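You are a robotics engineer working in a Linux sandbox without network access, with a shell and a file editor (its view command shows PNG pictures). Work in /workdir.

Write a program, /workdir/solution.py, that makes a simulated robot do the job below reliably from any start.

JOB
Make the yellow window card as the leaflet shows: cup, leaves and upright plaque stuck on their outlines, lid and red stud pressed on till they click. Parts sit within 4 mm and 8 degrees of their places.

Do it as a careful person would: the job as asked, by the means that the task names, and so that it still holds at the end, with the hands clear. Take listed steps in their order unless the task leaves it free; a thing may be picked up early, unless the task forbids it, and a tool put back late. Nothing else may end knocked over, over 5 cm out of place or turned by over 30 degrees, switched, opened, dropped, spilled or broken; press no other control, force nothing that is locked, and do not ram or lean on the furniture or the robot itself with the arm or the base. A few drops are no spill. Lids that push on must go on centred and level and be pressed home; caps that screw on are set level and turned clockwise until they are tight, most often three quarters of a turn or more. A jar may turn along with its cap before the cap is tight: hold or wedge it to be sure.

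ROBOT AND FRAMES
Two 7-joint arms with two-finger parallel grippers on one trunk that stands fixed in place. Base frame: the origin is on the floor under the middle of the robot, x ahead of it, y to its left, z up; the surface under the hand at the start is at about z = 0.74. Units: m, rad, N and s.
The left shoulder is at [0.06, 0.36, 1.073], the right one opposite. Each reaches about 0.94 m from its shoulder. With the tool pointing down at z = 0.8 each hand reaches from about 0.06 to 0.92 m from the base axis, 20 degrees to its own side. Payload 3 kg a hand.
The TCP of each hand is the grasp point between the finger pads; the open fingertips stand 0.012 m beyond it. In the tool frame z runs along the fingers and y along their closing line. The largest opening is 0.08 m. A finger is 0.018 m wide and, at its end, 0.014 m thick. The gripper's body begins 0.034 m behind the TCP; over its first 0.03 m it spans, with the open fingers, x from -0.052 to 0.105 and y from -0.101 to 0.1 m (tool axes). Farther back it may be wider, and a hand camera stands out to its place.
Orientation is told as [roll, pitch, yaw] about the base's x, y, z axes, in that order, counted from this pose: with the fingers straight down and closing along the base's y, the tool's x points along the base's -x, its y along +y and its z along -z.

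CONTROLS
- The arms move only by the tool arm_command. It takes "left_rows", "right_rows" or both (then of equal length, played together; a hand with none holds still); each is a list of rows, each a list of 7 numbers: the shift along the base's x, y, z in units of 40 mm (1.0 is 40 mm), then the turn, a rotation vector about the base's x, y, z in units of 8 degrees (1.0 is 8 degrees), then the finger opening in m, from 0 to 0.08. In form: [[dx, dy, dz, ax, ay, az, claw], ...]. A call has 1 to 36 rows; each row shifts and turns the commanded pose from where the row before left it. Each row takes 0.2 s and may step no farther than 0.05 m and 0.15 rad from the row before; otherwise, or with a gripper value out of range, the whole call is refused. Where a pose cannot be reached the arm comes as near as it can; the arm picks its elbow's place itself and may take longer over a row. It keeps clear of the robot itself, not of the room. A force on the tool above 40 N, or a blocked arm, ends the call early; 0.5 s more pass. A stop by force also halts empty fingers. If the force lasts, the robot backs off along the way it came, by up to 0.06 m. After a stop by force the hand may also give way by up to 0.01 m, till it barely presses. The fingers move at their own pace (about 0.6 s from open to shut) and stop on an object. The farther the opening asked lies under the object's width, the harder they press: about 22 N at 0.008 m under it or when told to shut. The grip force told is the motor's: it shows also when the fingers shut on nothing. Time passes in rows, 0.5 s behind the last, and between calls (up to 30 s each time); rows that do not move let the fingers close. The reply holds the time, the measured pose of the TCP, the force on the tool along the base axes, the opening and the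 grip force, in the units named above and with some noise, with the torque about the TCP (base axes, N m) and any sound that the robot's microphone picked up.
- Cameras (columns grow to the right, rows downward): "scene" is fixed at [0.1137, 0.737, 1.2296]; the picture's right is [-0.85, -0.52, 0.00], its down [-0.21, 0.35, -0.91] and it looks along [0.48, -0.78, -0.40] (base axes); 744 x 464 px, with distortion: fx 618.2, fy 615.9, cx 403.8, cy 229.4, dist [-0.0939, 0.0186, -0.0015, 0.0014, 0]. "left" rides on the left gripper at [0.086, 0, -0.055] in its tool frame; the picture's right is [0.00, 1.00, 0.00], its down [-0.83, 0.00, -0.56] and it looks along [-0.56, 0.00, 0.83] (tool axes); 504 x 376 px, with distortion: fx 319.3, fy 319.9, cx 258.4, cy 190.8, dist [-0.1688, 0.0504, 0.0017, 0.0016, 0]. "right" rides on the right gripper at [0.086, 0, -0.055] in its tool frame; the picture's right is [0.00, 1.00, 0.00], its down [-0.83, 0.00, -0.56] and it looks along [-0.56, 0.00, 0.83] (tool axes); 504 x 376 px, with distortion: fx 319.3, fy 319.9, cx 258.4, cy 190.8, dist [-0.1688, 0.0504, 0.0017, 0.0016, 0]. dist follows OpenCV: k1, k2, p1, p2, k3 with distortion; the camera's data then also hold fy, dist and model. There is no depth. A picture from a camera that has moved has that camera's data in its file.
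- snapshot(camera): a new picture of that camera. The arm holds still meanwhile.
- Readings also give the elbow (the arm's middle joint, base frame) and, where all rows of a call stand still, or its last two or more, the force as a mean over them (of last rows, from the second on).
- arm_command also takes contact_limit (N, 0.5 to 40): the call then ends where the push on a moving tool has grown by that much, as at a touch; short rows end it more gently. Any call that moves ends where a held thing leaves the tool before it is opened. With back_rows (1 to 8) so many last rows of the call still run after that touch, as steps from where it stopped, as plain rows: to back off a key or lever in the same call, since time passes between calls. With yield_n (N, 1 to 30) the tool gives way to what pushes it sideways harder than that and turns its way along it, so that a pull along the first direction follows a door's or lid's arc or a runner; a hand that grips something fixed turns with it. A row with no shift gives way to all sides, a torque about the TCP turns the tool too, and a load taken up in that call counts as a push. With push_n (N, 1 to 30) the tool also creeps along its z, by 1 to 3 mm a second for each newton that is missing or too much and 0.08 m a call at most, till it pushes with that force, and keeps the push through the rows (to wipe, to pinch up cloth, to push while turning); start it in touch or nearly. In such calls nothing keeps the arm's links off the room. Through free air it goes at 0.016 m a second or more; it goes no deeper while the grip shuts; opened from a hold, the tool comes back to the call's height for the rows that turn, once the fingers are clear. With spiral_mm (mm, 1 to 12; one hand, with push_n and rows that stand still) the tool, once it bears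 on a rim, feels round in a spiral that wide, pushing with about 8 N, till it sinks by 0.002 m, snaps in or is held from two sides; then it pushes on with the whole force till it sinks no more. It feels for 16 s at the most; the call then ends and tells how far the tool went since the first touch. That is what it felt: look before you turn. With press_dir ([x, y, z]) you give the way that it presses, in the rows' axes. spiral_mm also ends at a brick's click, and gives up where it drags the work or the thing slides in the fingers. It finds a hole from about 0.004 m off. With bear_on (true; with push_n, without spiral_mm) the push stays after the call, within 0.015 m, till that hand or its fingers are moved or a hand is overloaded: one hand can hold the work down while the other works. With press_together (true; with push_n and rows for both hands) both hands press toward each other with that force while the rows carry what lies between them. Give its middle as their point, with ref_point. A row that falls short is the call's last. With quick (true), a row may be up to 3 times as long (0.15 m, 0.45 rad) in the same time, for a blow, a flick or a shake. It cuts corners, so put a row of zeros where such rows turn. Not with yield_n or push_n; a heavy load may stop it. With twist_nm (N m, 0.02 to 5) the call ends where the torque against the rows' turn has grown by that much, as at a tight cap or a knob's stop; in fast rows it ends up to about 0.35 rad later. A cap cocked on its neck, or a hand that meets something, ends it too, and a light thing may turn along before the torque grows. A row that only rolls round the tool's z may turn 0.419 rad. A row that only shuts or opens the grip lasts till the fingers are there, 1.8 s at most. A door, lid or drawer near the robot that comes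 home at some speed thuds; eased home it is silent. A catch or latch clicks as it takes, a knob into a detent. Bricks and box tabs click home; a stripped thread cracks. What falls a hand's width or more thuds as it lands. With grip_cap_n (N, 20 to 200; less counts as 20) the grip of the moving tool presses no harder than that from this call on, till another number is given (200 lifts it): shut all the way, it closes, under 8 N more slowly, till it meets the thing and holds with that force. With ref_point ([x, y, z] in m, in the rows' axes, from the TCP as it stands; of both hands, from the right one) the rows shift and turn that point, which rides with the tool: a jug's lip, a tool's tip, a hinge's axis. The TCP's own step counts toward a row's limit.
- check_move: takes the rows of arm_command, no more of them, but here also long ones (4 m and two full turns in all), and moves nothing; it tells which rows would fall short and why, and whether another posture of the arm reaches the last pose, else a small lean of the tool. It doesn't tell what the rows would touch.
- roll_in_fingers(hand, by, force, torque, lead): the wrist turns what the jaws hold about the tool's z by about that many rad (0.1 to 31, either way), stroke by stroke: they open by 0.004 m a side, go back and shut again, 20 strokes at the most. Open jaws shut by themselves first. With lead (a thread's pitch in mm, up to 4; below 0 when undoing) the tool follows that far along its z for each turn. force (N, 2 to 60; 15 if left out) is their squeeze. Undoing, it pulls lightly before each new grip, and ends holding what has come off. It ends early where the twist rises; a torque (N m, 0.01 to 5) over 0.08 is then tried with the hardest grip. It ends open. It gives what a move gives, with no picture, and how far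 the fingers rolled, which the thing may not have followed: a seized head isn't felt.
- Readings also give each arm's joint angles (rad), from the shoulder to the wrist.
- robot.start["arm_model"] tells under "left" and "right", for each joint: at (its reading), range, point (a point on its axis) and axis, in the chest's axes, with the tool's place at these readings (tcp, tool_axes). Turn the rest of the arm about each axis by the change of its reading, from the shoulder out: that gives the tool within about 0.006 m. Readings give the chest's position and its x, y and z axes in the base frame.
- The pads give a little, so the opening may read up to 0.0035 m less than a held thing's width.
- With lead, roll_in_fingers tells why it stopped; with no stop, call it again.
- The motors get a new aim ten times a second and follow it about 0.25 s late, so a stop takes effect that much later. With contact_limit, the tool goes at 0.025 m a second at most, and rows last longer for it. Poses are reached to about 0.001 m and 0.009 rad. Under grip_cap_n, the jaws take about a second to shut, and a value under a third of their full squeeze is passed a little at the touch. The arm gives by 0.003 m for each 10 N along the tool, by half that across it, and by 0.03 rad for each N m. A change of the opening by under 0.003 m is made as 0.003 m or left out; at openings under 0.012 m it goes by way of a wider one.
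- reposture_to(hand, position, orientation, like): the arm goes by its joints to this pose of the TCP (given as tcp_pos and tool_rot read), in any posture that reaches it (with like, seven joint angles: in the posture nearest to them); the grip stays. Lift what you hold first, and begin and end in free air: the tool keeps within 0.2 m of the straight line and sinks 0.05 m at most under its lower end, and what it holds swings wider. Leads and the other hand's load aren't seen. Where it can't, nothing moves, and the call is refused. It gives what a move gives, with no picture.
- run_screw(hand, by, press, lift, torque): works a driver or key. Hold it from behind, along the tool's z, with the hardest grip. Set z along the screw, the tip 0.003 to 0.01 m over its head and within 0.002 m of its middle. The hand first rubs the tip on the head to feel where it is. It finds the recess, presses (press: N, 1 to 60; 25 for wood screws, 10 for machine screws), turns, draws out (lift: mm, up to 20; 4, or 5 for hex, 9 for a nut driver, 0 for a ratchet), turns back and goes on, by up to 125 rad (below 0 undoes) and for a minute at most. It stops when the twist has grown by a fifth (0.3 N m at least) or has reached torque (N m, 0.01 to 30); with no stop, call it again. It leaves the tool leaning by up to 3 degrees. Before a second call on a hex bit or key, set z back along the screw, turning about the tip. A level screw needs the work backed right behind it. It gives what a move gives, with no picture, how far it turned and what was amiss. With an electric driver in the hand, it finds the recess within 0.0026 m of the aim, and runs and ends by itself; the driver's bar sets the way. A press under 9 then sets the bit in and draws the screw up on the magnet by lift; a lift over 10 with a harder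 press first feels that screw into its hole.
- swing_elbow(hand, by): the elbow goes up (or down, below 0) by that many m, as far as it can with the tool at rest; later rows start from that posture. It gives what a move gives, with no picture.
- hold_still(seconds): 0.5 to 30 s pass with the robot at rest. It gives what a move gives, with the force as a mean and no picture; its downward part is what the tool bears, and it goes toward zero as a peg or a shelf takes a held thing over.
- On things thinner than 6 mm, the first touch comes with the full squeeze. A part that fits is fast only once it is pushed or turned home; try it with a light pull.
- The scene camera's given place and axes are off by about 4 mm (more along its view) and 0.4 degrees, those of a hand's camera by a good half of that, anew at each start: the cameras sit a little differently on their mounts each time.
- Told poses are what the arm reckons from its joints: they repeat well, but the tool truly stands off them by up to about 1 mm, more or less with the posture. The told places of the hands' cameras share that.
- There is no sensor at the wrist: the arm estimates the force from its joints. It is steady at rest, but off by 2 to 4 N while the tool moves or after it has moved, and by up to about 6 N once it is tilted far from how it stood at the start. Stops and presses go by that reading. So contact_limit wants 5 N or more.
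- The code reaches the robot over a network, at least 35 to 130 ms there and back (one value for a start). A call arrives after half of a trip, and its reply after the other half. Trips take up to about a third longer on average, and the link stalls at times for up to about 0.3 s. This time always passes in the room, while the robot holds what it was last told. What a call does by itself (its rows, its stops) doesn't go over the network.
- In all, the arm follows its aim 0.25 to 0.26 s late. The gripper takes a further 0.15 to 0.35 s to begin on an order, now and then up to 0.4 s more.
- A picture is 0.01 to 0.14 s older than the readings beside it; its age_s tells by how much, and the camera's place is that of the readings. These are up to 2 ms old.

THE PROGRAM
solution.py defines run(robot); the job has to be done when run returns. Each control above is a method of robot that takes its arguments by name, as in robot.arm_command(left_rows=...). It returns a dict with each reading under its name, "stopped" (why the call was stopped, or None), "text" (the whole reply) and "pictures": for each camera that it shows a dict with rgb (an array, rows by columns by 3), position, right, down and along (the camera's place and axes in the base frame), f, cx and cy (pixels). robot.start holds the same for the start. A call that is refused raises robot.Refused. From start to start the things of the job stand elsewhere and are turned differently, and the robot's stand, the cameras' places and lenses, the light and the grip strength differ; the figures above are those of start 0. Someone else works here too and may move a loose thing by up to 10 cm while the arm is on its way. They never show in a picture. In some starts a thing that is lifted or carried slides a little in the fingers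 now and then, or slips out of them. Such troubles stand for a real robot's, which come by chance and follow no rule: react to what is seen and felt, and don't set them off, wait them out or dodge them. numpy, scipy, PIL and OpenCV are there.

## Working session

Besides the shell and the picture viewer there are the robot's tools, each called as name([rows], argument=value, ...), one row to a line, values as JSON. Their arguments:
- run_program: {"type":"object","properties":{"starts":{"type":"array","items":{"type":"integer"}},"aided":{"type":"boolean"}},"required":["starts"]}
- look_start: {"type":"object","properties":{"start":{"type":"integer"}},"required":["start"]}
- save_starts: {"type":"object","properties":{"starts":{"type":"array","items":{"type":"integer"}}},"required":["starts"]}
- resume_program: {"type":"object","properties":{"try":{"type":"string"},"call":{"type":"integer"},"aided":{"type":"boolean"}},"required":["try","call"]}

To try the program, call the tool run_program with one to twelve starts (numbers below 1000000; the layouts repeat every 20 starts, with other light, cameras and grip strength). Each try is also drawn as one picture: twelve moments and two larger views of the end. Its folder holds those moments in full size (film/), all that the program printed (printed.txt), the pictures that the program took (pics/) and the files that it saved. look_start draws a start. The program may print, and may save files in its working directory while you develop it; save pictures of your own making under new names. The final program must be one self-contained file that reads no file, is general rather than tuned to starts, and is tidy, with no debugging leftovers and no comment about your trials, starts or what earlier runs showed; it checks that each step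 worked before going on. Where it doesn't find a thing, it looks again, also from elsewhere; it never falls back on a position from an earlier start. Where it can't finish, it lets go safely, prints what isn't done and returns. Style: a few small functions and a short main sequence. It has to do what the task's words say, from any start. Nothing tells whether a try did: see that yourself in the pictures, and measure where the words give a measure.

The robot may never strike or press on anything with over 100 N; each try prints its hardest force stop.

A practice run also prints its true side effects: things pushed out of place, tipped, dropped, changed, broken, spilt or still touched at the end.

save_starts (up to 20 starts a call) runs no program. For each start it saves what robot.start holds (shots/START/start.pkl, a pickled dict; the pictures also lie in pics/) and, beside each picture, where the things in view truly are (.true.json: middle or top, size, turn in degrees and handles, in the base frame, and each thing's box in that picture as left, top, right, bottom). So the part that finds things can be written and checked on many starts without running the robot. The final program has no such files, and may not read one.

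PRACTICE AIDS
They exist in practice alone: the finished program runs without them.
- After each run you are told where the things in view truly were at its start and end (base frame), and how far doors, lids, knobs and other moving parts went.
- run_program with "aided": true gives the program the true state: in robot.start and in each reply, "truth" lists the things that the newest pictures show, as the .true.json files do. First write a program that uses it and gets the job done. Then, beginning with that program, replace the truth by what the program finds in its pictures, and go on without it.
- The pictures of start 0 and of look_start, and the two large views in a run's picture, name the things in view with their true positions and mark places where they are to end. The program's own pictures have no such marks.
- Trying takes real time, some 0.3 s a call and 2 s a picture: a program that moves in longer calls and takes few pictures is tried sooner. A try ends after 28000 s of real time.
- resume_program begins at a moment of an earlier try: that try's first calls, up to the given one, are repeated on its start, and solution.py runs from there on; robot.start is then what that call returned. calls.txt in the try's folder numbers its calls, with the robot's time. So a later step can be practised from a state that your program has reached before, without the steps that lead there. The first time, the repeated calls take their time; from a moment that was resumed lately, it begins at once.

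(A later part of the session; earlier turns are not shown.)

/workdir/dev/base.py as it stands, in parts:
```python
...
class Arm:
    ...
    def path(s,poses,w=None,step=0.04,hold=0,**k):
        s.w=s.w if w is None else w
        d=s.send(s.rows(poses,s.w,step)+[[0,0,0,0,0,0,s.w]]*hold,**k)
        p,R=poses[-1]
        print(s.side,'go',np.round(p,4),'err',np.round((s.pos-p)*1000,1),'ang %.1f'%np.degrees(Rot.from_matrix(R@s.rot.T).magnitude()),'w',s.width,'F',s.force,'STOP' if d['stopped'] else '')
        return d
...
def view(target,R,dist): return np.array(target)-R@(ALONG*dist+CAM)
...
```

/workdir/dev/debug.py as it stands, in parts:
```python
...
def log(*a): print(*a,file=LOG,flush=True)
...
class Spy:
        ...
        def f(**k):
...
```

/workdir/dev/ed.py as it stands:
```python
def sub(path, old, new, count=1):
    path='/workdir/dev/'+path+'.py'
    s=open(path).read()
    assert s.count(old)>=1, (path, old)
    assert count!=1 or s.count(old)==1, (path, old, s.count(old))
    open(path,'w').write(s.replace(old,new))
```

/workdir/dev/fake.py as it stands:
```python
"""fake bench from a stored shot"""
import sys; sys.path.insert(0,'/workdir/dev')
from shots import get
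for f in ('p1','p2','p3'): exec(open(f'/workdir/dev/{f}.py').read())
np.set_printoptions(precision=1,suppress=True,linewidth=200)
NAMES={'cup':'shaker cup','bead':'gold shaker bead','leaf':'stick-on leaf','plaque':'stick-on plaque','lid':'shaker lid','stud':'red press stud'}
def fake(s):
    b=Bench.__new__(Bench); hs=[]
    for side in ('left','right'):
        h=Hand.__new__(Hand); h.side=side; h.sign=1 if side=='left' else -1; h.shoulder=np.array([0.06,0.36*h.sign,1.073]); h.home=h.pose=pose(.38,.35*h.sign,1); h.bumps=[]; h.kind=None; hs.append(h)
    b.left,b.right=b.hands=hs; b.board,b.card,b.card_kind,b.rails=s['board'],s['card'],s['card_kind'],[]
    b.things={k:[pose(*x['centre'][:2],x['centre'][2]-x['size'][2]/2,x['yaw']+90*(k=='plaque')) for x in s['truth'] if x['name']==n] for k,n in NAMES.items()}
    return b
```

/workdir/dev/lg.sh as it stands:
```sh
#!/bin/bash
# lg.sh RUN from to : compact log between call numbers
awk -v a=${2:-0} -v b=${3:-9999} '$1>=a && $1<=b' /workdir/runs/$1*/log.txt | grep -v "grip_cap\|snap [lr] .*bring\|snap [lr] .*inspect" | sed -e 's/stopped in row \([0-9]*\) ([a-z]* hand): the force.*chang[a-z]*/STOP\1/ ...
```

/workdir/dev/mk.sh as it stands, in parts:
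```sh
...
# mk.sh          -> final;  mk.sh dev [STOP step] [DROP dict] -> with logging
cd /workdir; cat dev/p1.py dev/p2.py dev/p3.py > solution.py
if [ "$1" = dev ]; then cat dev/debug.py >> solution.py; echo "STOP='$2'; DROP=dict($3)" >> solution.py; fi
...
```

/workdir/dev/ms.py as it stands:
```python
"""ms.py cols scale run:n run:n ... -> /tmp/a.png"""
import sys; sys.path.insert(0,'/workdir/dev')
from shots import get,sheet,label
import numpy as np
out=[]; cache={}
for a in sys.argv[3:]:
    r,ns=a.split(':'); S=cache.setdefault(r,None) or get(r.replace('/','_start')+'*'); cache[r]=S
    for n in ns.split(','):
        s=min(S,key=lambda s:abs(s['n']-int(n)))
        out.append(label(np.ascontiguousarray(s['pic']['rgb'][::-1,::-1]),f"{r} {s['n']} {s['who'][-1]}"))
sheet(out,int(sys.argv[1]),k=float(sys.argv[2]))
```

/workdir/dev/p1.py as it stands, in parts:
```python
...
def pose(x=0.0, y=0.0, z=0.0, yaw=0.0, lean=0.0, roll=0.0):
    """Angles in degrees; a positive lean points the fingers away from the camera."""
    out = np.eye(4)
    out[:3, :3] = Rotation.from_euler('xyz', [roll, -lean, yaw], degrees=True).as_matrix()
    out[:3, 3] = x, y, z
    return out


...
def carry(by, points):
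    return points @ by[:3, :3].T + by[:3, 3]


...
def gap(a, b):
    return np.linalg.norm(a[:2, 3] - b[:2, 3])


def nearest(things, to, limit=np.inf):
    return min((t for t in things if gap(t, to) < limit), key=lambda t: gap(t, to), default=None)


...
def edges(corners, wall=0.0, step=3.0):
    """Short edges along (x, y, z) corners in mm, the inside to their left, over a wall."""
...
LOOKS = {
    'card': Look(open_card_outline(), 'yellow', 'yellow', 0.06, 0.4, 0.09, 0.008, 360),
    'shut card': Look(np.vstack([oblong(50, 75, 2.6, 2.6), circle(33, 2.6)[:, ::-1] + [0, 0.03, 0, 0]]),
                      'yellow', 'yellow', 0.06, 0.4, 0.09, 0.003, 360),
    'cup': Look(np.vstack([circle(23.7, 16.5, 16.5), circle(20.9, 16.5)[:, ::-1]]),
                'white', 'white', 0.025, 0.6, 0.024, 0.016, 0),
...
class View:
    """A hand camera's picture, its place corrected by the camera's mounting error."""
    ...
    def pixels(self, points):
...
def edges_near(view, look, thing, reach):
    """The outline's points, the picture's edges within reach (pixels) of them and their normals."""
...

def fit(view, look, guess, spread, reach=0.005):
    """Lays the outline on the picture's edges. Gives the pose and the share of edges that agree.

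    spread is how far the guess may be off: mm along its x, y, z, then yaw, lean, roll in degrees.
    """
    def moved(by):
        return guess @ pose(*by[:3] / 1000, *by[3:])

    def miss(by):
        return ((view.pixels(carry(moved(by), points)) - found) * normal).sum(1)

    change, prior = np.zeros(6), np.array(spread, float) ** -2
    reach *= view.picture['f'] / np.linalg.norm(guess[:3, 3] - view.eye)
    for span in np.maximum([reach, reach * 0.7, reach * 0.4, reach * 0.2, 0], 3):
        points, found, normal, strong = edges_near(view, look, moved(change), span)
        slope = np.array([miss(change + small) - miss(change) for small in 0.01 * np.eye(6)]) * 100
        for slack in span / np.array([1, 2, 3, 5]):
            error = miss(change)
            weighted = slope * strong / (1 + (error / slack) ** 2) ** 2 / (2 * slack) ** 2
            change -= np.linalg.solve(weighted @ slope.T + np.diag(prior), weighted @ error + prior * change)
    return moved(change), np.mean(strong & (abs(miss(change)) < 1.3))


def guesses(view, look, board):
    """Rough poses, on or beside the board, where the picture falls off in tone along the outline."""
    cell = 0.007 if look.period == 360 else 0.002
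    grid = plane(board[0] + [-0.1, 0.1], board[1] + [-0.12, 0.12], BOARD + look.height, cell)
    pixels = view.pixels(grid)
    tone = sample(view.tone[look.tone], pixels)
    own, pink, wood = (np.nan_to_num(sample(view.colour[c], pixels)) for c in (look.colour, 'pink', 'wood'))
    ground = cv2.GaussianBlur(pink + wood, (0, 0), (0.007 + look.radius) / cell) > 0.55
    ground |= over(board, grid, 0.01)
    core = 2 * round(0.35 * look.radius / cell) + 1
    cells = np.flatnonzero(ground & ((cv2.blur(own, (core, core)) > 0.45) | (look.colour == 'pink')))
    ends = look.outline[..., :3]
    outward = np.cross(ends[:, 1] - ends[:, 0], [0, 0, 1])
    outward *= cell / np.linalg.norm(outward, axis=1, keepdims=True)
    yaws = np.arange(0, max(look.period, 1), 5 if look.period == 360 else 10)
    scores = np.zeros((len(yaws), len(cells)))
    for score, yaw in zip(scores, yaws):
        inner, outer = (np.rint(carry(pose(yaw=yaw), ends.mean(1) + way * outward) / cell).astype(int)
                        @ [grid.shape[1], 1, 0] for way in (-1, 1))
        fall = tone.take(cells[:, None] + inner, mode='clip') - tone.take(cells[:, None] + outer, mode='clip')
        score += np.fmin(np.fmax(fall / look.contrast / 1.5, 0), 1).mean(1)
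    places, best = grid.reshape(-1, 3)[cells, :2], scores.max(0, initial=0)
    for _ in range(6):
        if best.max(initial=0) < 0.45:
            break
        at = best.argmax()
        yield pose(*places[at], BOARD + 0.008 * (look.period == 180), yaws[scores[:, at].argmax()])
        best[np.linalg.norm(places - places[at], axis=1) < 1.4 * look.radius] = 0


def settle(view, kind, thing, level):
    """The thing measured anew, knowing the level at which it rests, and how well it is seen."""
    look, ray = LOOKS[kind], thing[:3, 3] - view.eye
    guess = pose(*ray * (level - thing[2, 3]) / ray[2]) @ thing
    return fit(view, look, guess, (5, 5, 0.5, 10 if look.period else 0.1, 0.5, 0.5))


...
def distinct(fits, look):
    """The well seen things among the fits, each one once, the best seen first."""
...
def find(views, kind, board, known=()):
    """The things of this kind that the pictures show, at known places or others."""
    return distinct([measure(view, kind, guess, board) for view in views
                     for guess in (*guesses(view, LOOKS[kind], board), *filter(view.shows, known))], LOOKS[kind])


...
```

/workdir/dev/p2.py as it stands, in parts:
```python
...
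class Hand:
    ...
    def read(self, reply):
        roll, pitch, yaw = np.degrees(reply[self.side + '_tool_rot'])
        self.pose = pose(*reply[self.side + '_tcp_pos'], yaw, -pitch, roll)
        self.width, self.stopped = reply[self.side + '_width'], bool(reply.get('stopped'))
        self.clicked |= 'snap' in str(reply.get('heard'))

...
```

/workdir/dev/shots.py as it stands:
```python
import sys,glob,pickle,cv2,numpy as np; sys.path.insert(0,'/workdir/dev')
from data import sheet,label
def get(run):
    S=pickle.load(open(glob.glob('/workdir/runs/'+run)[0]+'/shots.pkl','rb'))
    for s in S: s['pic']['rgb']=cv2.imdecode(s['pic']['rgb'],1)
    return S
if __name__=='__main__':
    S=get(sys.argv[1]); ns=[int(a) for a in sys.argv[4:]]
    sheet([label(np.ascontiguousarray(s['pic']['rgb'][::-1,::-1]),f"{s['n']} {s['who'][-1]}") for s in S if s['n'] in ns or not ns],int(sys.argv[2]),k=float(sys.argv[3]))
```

```bash
cd /workdir; grep DROP runs/041*/log.txt | sed 's/runs.041_start//; s/.log.txt//; s/-0\.0/0/g' | cut -c1-150
```

```text
240:24 DROP cup 1.0 [649.8 -84.2 792.3][0.4 0.2 -0.1] ([0.65, 085, 0.759], -60.0, 'tilt', 0)
240:48 DROP bead 0.49 [588.5 24.8 795.2][0.0 0 -0.2] ([0.588, 0.006, 0.764], -92.0, 'tilt', 10)
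241:24 DROP cup 0.02 [476.9 118.4 790.2][-0.1 0.1 -0.1] ([0.477, 0.118, 0.758], 178.0, 'tilt', 0)
241:78 DROP bead 1.0 [566.2 -2.8 805.1][0.6 0 -0.1] ([0.575, 001, 0.759], -95.0, 'tilt', 0)
241:141 DROP lid 0.02 [749.6 249.6 790.6][-0.1 -18.3 0.0] ([0.759, 0.249, 0.752], -169.0, 'tilt', 16)
241:255 DROP stud 0.67 [610.6 -111.3 791.7][60.2 0.1 0.2] ([0.61, -0.112, 0.755], 9.0, 'tilt', 0)
241:302 DROP leaf 0.9 [603.6 -41.3 793.3][58.9 -0.2 -0.2] ([0.605, 039, 0.756], -122.0, 'tilt', 0)
241:337 DROP leaf 0.99 [596.2 -22.2 794.7][55.8 -0.4 -0.3] ([0.597, 021, 0.756], -121.0, 'tilt', 0)
241:403 DROP leaf 0.03 [584.4 -141.7 793.5][84.5 0.1 0.0] ([0.585, -0.138, 0.752], -96.0, 'tilt', 0)
241:422 DROP leaf 1.0 [591.9 -46.8 795.2][-54.8 0.6 -0.5] ([0.593, 049, 0.756], 126.0, 'tilt', 0)
241:446 DROP plaque 0.86 [568.4 -65.7 795.6][0.4 -0.1 -0.5] ([0.569, 066, 0.756], -90.0, 'tilt', 0)
241:464 DROP plaque 0.02 [568.0 -65.4 792.7][0.0 0 0.1] ([0.569, 065, 0.756], -90.0, 'tilt', 0)
242:24 DROP cup 0.86 [664.8 85.0 791.6][4.3 -0.3 0.1] ([0.662, 0.084, 0.763], -6.0, 'tilt', 9)
242:69 DROP bead 0.71 [690.5 75.5 799.7][-3.4 0.2 0.2] ([0.69, 0.075, 0.756], -48.0, 'tilt', 0)
242:192 DROP lid 1.0 [657.9 35.7 836.3][4.4 -0.1 0.6] ([0.658, 0.036, 0.766], -94.0, 'tilt', 0)
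242:290 DROP stud 1.0 [658.0 -63.4 795.2][90.6 0.0 -0.1] ([0.657, 063, 0.759], -55.0, 'tilt', 0)
243:24 DROP cup 1.0 [595.4 86.7 791.7][1.7 0.5 -0.2] ([0.597, 0.088, 0.759], -98.0, 'tilt', 0)
243:69 DROP bead 0.02 [560.8 413.9 789.4][0.0 0 -0.1] ([0.562, 0.414, 0.754], -76.0, 'tilt', 0)
243:153 DROP lid 0.7 [625.4 170.8 820.9][1.1 0.4 -0.1] ([0.626, 0.172, 0.755], 30.0, 'tilt', 0)
243:267 DROP stud 0.39 [555.0 -139.2 789.9][35.5 -0.2 -0.2] ([0.555, -0.139, 0.755], 137.0, 'tilt', 0)
243:311 DROP leaf 1.0 [599.1 -14.9 794.2][54.8 -0.2 -0.5] ([0.599, 015, 0.756], -125.0, 'tilt', 0)
243:335 DROP leaf 0.95 [598.5 -51.5 794.9][-48.2 0 -0.1] ([0.61, 039, 0.756], 139.0, 'tilt', 180)
245:28 DROP cup 0.02 [614.6 159.9 789.4][0.0 -0.5 -0.4] ([0.616, 0.16, 0.758], 96.0, 'tilt', 0)
245:82 DROP bead 0.92 [733.6 77.0 803.9][2.9 -0.3 -0.7] ([0.717, 0.111, 0.756], 1.0, 'tilt', 2)
245:162 DROP lid 0.72 [745.9 119.3 824.1][1.9 -0.2 -0.3] ([0.744, 0.119, 0.759], -89.0, 'tilt', 6)
245:299 DROP stud 1.0 [603.2 -68.1 793.1][91.8 0 0.0] ([0.603, 07, 0.761], -168.0, 'tilt', 26)
246:23 DROP cup 0.84 [721.3 -96.4 790.6][-0.1 0.3 -0.2] ([0.723, 096, 0.761], 19.0, 'tilt', 3)
246:72 DROP bead 0.85 [722.6 -132.7 802.3][0.3 0.1 -0.5] ([0.704, -0.133, 0.756], 76.0, 'tilt', 0)
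246:153 DROP lid 0.67 [766.3 -64.2 820.3][-176.9 -0.4 0] ([0.767, 066, 0.76], 126.0, 'tilt', 7)
246:248 DROP stud 0.94 [612.0 -82.1 793.5][85.6 -0.1 -0.1] ([0.613, 08, 0.758], -52.0, 'tilt', 0)
247:24 DROP cup 0.93 [547.0 166.3 791.8][-1.0 0.2 0.3] ([0.548, 0.166, 0.76], 44.0, 'tilt', 1)
247:69 DROP bead 0.69 [593.3 207.3 800.0][12.1 -0.4 0.4] ([0.588, 0.207, 0.758], 17.0, 'tilt', 2)
247:149 DROP lid 0.02 [637.4 406.7 791.9][1.7 0 -0.1] ([0.638, 0.407, 0.755], 124.0, 'tilt', 0)
247:263 DROP stud 1.0 [564.2 -66.9 793.7][91.0 -0.2 -0.4] ([0.565, 065, 0.759], 17.0, 'tilt', 0)
255:24 DROP cup 0.64 [715.6 155.5 789.9][-1.4 -0.1 -1.4] ([0.716, 0.156, 0.759], -107.0, 'tilt', 0)
255:69 DROP bead 0.07 [833.4 213.9 787.8][0.3 0.0 -0.1] ([0.834, 0.214, 0.754], 158.0, 'tilt', 0)
```

```bash
cd /workdir; dev/lg.sh 041_start240 50 75 | cut -c1-120; dev/lg.sh 041_start255 76 110 | cut -c1-130
```

```text
50 check_hold False None [1.0, 1.0, 0.45] [0 0 -16.0][0 0 0] 
52 track_card True 0.63 [620.9 -84.7 751.0][-90.0 0.7 0.1] Terr[-0.1 0.4 1.0] yaw-90.0
52 inspect bead 0.4 
55   snap r fill_cup/pick
57   snap r pick/grasp
57 grasp False right bead [587.9 16.4 750.0][0 0 0] grip [90. 15.  0.] 
59   snap r fill_cup/pick
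61   snap r pick/grasp
61 grasp False right bead [588.2 15.1 750.0][0 0 0] grip [90. 15.  0.] 
63   snap r fill_cup/pick
65   snap r pick/grasp
65 grasp False right bead [588.2 15.2 750.0][0 0 0] grip [90. 15.  0.] 
67   snap r fill_cup/pick
69   snap r pick/grasp
69 grasp False right bead [588.1 15.3 750.0][0 0 0] grip [90. 15.  0.] 
71   snap r fill_cup/pick
73   snap r pick/grasp
73 grasp False right bead [588.0 15.1 750.0][0 0 0] grip [90. 15.  0.] 
75   snap r fill_cup/pick
77   snap l pick/grasp
79     l c8 z 0.7671 w 0.0321 F [0.4, 1.0, 0.1]  
81 grasp True left bead [833.0 214.1 749.9][0 0 0] grip [0. 8. 0.] 
83 check_hold True bead [0.6, 0.25, 0.4] [-2.4 0.2 -17.2][0 -6.6 0] Terr[-0.2 0.4 -0.4] yaw156.0 tilt1
83 track_card True 0.63 [712.3 78.1 751.0][37.6 0.3 0] Terr[-1.7 0.1 1.0] yaw38.0
85 check_hold True bead [0.62, 0.25, 0.4] [-2.2 0.4 -17.1][0 -6.6 0.1] Terr[-0.5 0.3 0.3] yaw155.0 tilt1
85 track_card True 0.51 [712.6 78.3 751.2][37.7 0.2 0] Terr[-1.4 0.3 1.2] yaw38.0
87     l c6 z 0.7805 w 0.0146 F [0.4, 0.3, 0.8] STOP6  
94 track_card True 0.72 [710.6 76.0 751.2][37.9 0.3 0] Terr[-1.4 0 1.2] yaw38.0
94 inspect bead 0.68 [-8.0 1.0 0][0 0 0]Terr[-0.2 1.0 1.0] yaw155.0
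96   snap l fill_cup/pick
98   snap l pick/grasp
100     l c8 z 0.7591 w 0.0316 F [-0.2, -0.7, -1.1]  
102 grasp True left bead [870.3 23.8 739.9][0 0 0] grip [160. -30.   0.] 
103     l {} z 0.81 w 0 F [-0.6, -0.2, -0.8] stopped in row 13 (left hand): the held thing left the tool; 
```

```bash
cd /workdir; dev/lg.sh 041_start246 240 262 | cut -c1-150; dev/lg.sh 041_start242 288 306 | cut -c1-150;  python dev/ms.py 4 0.8 041/246:250,252,254 041/242:292,294,296 041/243:335,341
```

```text
241     r c8 z 0.7665 w 0.0317 F [-0.1, 0.2, 1.3]  
243 grasp True right stud [748.1 -211.1 750.0][0 0 0] grip [ 0. 12.  0.] 
248 DROP stud 0.94 [612.0 -82.1 793.5][85.6 -0.1 -0.1] ([0.613, 08, 0.758], -52.0, 'tilt', 0)
250 check_hold False None [1.0, 0.95, 0.4] [-3.7 0 -15.2][0 -12.0 0] 
252 track_card True 0.66 [623.6 -35.7 750.7][-89.0 0 0] Terr[-0.4 0.3 0.7] yaw-89.0
252 inspect stud 1.0 [7.1 8.2 0][89.0 -0.1 0]Terr[-0.4 -1.1 0.7] yaw-52.0
257     l {} z 0.7753 w 0 F [0.8, 1.7, 2.0] stopped in row 3 (right hand): the force on the tool passed  
258     l {} z 0.812 w 0 F [-0.1, 4.7, 1.3] stopped in row 4 (right hand): the force on the tool passed  
260     l {} z 0.8247 w 0 F [1.5, 1.5, -0.1] stopped in row 2 (right hand): the force on the tool passed  
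290 DROP stud 1.0 [658.0 -63.4 795.2][90.6 0 -0.1] ([0.657, 063, 0.759], -55.0, 'tilt', 0)
292 check_hold False None [1.0, 0.85, 0.45] [-3.7 0 -15.2][0 -12.0 0] 
294 track_card True 0.67 [677.4 -24.9 751.8][-89.1 -0.1 0.2] Terr[1.4 0.1 1.8] yaw-89.0
294 inspect stud 1.0 [-1.3 0.2 0.1][89.1 -0.2 -0.1]Terr[1.1 1.1 0.8] yaw-55.0
300     l {} z 0.7913 w 0.0001 F [0.7, -0.7, -0.2] stopped in row 3 (left hand): the force on the tool passed i 
302     l {} z 0.8196 w 0 F [0.3, -0.6, 0.6] stopped in row 3 (right hand): the force on the tool passed  
304 travel off [ 0.1 -2.3  2.9] at [380.0 350.0 1000.0][0 0 0]
```

View /tmp/a.png

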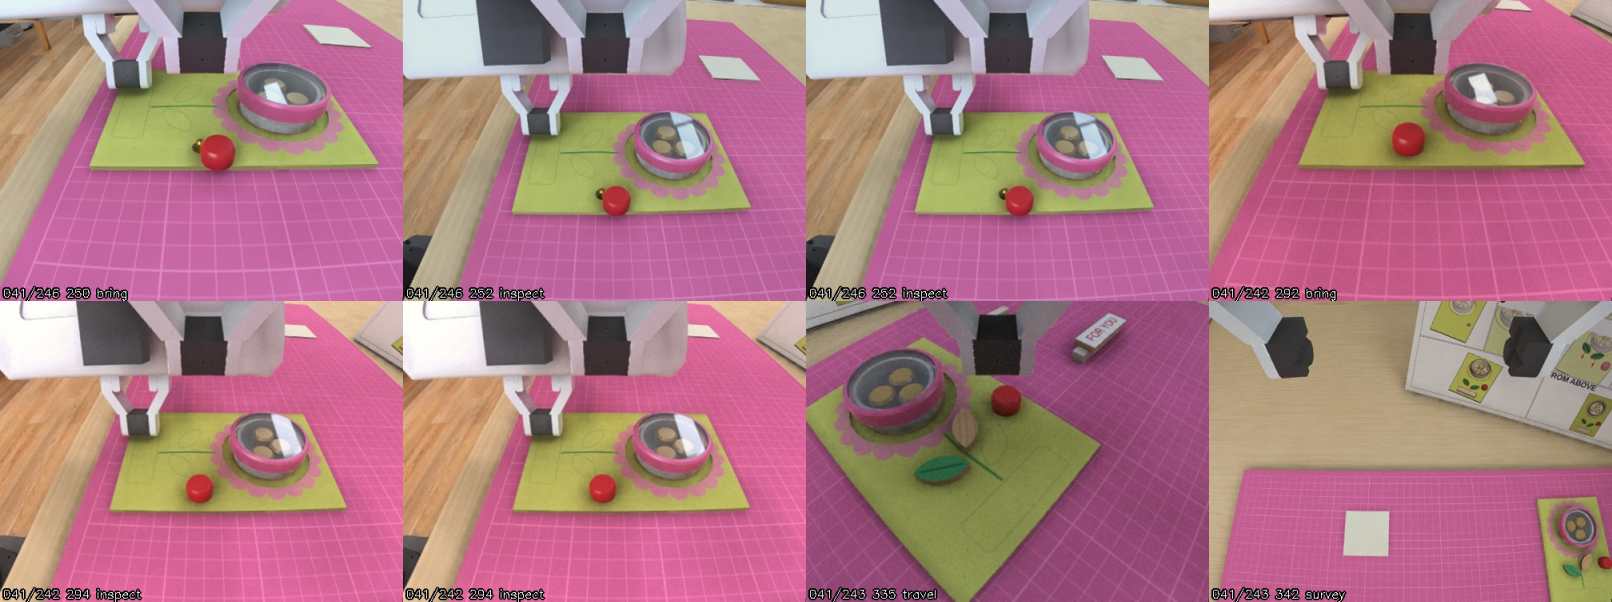

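```bash
cd /workdir; python - <<'EOF'
import sys; sys.path.insert(0,'dev')
from ed import sub
s=open('dev/p1.py').read()
a=s.index('def fit(view'); b=s.index('def guesses(')
s=s[:a]+'''def fit(views, look, guess, spread, reach=0.005):
    """Lays the outline on the pictures' edges. Gives the pose and the least share of edges that agree.

    spread is how far the guess may be off: mm along its x, y, z, then yaw, lean, roll in degrees.
    """
    def moved(by):
        return guess @ pose(*by[:3] / 1000, *by[3:])

    def miss(by):
        drawn = [view.pixels(carry(moved(by), part)) for view, part in zip(views, points)]
        return ((drawn - found) * normal).sum(2).ravel()

    change, prior = np.zeros(6), np.array(spread, float) ** -2
    reach *= views[-1].picture['f'] / np.linalg.norm(guess[:3, 3] - views[-1].eye)
    for span in np.maximum([reach, reach * 0.7, reach * 0.4, reach * 0.2, 0], 3):
        points, found, normal, strong = map(np.array, zip(*(edges_near(v, look, moved(change), span) for v in views)))
        slope = np.array([miss(change + small) - miss(change) for small in 0.01 * np.eye(6)]) * 100
        for slack in span / np.array([1, 2, 3, 5]):
            error = miss(change)
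            weighted = slope * strong.ravel() / (1 + (error / slack) ** 2) ** 2 / (2 * slack) ** 2
            change -= np.linalg.solve(weighted @ slope.T + np.diag(prior), weighted @ error + prior * change)
    return moved(change), (strong & (abs(miss(change)) < 1.3).reshape(strong.shape)).mean(1).min()


'''+s[b:]
s=s.replace('fit(view,','fit([view],')
open('dev/p1.py','w').write(s)
for p in ('p2','p3'): sub(p,'fit(view,','fit([view],')
sub('p1','''def settle(view, kind, thing, level):
    """The thing measured anew, knowing the level at which it rests, and how well it is seen."""
    look, ray = LOOKS[kind], thing[:3, 3] - view.eye
    guess = pose(*ray * (level - thing[2, 3]) / ray[2]) @ thing
    return fit([view], look, guess, (5, 5, 0.5, 10 if look.period else 0.1, 0.5, 0.5))
''','''def at_level(view, thing, level):
    """The pose slid along the line of sight to a height."""
    ray = thing[:3, 3] - view.eye
    return pose(*ray * (level - thing[2, 3]) / ray[2]) @ thing


def settle(view, kind, thing, level):
    """The thing measured anew, knowing the level at which it rests, and how well it is seen."""
    look = LOOKS[kind]
    return fit([view], look, at_level(view, thing, level), (5, 5, 0.5, 10 if look.period else 0.1, 0.5, 0.5))


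def pinpoint(views, kind, thing):
    """The thing's pose, height and tilt included, if pictures from two heights agree on it."""
    look, tilt = LOOKS[kind], 0.1 if kind in ('bead', 'stud') else 6
    fits = [fit(views, look, at_level(views[0], thing, thing[2, 3] + rise), (5, 5, 8, look.period / 18 + 0.1, tilt, tilt))
            for rise in (0, -0.01, 0.01)]
    return next(iter(distinct(fits, look)), None)
''')
EOF
cat > /tmp/pp.py <<'EOF'
exec(open('/workdir/dev/fake.py').read())
import glob,re
from multiprocessing import Pool
cv2.setNumThreads(1)
def job(d):
    S=get(d.split('/')[-1]); L=open(d+'/log.txt').read(); out=[]
    G=[(int(m[1]),m[2]) for m in re.finditer(r'(\d+) grasp \w+ \w+ (\w+)',L)]
    for a,b in zip(S,S[1:]):
        if b['who'][-1]!='grasp' or a['who'][-1]!='pick': continue
        k=[k for n,k in G if n>=b['n']]
        if not k: continue
        k=k[0]; V=[View(s['pic'],s['mount']) for s in (a,b)]
        tr=[(pose(*x['centre'][:2],x['centre'][2]-x['size'][2]/2),x['tilt']) for x in b['truth'] if x['name']==NAMES[k]]
        if not tr: continue
        t,tilt=min(tr,key=lambda t:gap(t[0],b['pose']))
        th=nearest(find(V[:1],k,a['board'],[t]),b['pose'],.03)
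        if th is None: continue
        old=nearest(find(V[1:],k,a['board'],[th]),th,.006); new=pinpoint(V,k,th)
        e=lambda f:None if f is None else np.r_[(f-t)[:3,3]*1000,np.degrees(np.arccos(min(f[2,2],1)))-min(tilt,180-tilt)]
        out.append((k,d[-12:]+':'+str(b['n']),gap(t,b['pose'])<.03,tilt,e(old),e(new)))
    return out
R=sum(Pool(2).map(job,sorted(glob.glob('/workdir/runs/03[79]*')+glob.glob('/workdir/runs/041*'))),[])
for k in NAMES:
    r=[x for x in R if x[0]==k and x[4] is not None and x[5] is not None]
    for i in (4,5): E=np.array([x[i] for x in r]); print(k,len(r),'old' if i==4 else 'new',E.mean(0),E.std(0),abs(E).max(0))
for x in R:
    if x[4] is None or x[5] is None or abs(x[5]).max()>7 or 5<x[3]<170: print(*x)
EOF
python /tmp/pp.py | awk '!/240:(6|7|8|9)/'
```

```text
cup 33 old [-0.4  0.2  0.5  0.2] [0.5 0.5 0.5 0.2] [1.6 1.1 1.6 0.7]
cup 33 new [-0.6  0.2  0.6  0.4] [0.6 0.4 0.6 0.3] [2.2 1.  1.9 1.2]
bead 88 old [ 0.3  0.2  0.2 -0. ] [1.1 0.6 1.1 0.3] [4.9 2.3 4.4 2. ]
bead 88 new [-0.1  0.2  0.4 -0. ] [0.7 0.5 0.8 0.3] [2.8 1.6 2.8 2. ]
leaf 39 old [ 0.2 -0.6  1.2  0. ] [0.8 1.3 0.6 0. ] [1.8 3.5 3.  0. ]
leaf 39 new [ 0.4 -0.2  0.6  0.9] [0.8 1.4 1.1 0.6] [1.9 3.1 3.4 2.3]
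plaque 34 old [-0.5  0.3  0.9  0. ] [0.5 0.5 0.5 0. ] [1.6 1.4 1.7 0. ]
plaque 34 new [-0.4  0.2  0.9  0.6] [0.6 0.4 0.7 0.3] [1.3 1.2 2.4 1. ]
lid 27 old [-0.3  0.2  0.8  0.2] [0.6 0.5 0.5 0.4] [2.2 1.1 1.7 1.2]
lid 27 new [-0.4  0.2  0.9  0.4] [0.7 0.5 0.6 0.4] [2.6 1.1 2.1 1.5]
stud 37 old [-0.  -0.   0.1  0. ] [0.8 0.6 0.1 0. ] [2.3 2.4 0.2 0.1]
stud 37 new [-0.6 -0.   0.8  0. ] [1.5 0.7 1.2 0. ] [6.6 3.1 5.  0. ]
lid 037_start207:105 False 0 None None
bead 039_start233:84 False 0 None None
lid 039_start237:105 False 0 None None
bead 041_start240:57 True 10 None [  0.4  -0.4   0.9 -10. ]
bead 041_start240:101 True 10 None [  0.5   0.    0.3 -10. ]
lid 041_start241:130 True 18 [-1.8  1.1  1.4  1.1] [-1.6  1.1  1.2  1.1]
lid 041_start241:157 True 16 [-2.2  0.6  1.6  1.2] [-2.6  0.7  1.9  1.5]
cup 041_start242:32 True 9 [ 1.5  0.3  0.7 -0.1] [ 1.3  0.5  0.9 -0.1]
bead 041_start243:98 False 0 None None
cup 041_start245:15 False 0 None None
lid 041_start245:178 True 6 [-0.2  0.   1.7  0. ] [-0.4 -0.2  1.9 -0.2]
bead 041_start246:59 False 0 None None
lid 041_start246:168 True 7 [-0.6  0.8  0.3  0.1] None
```

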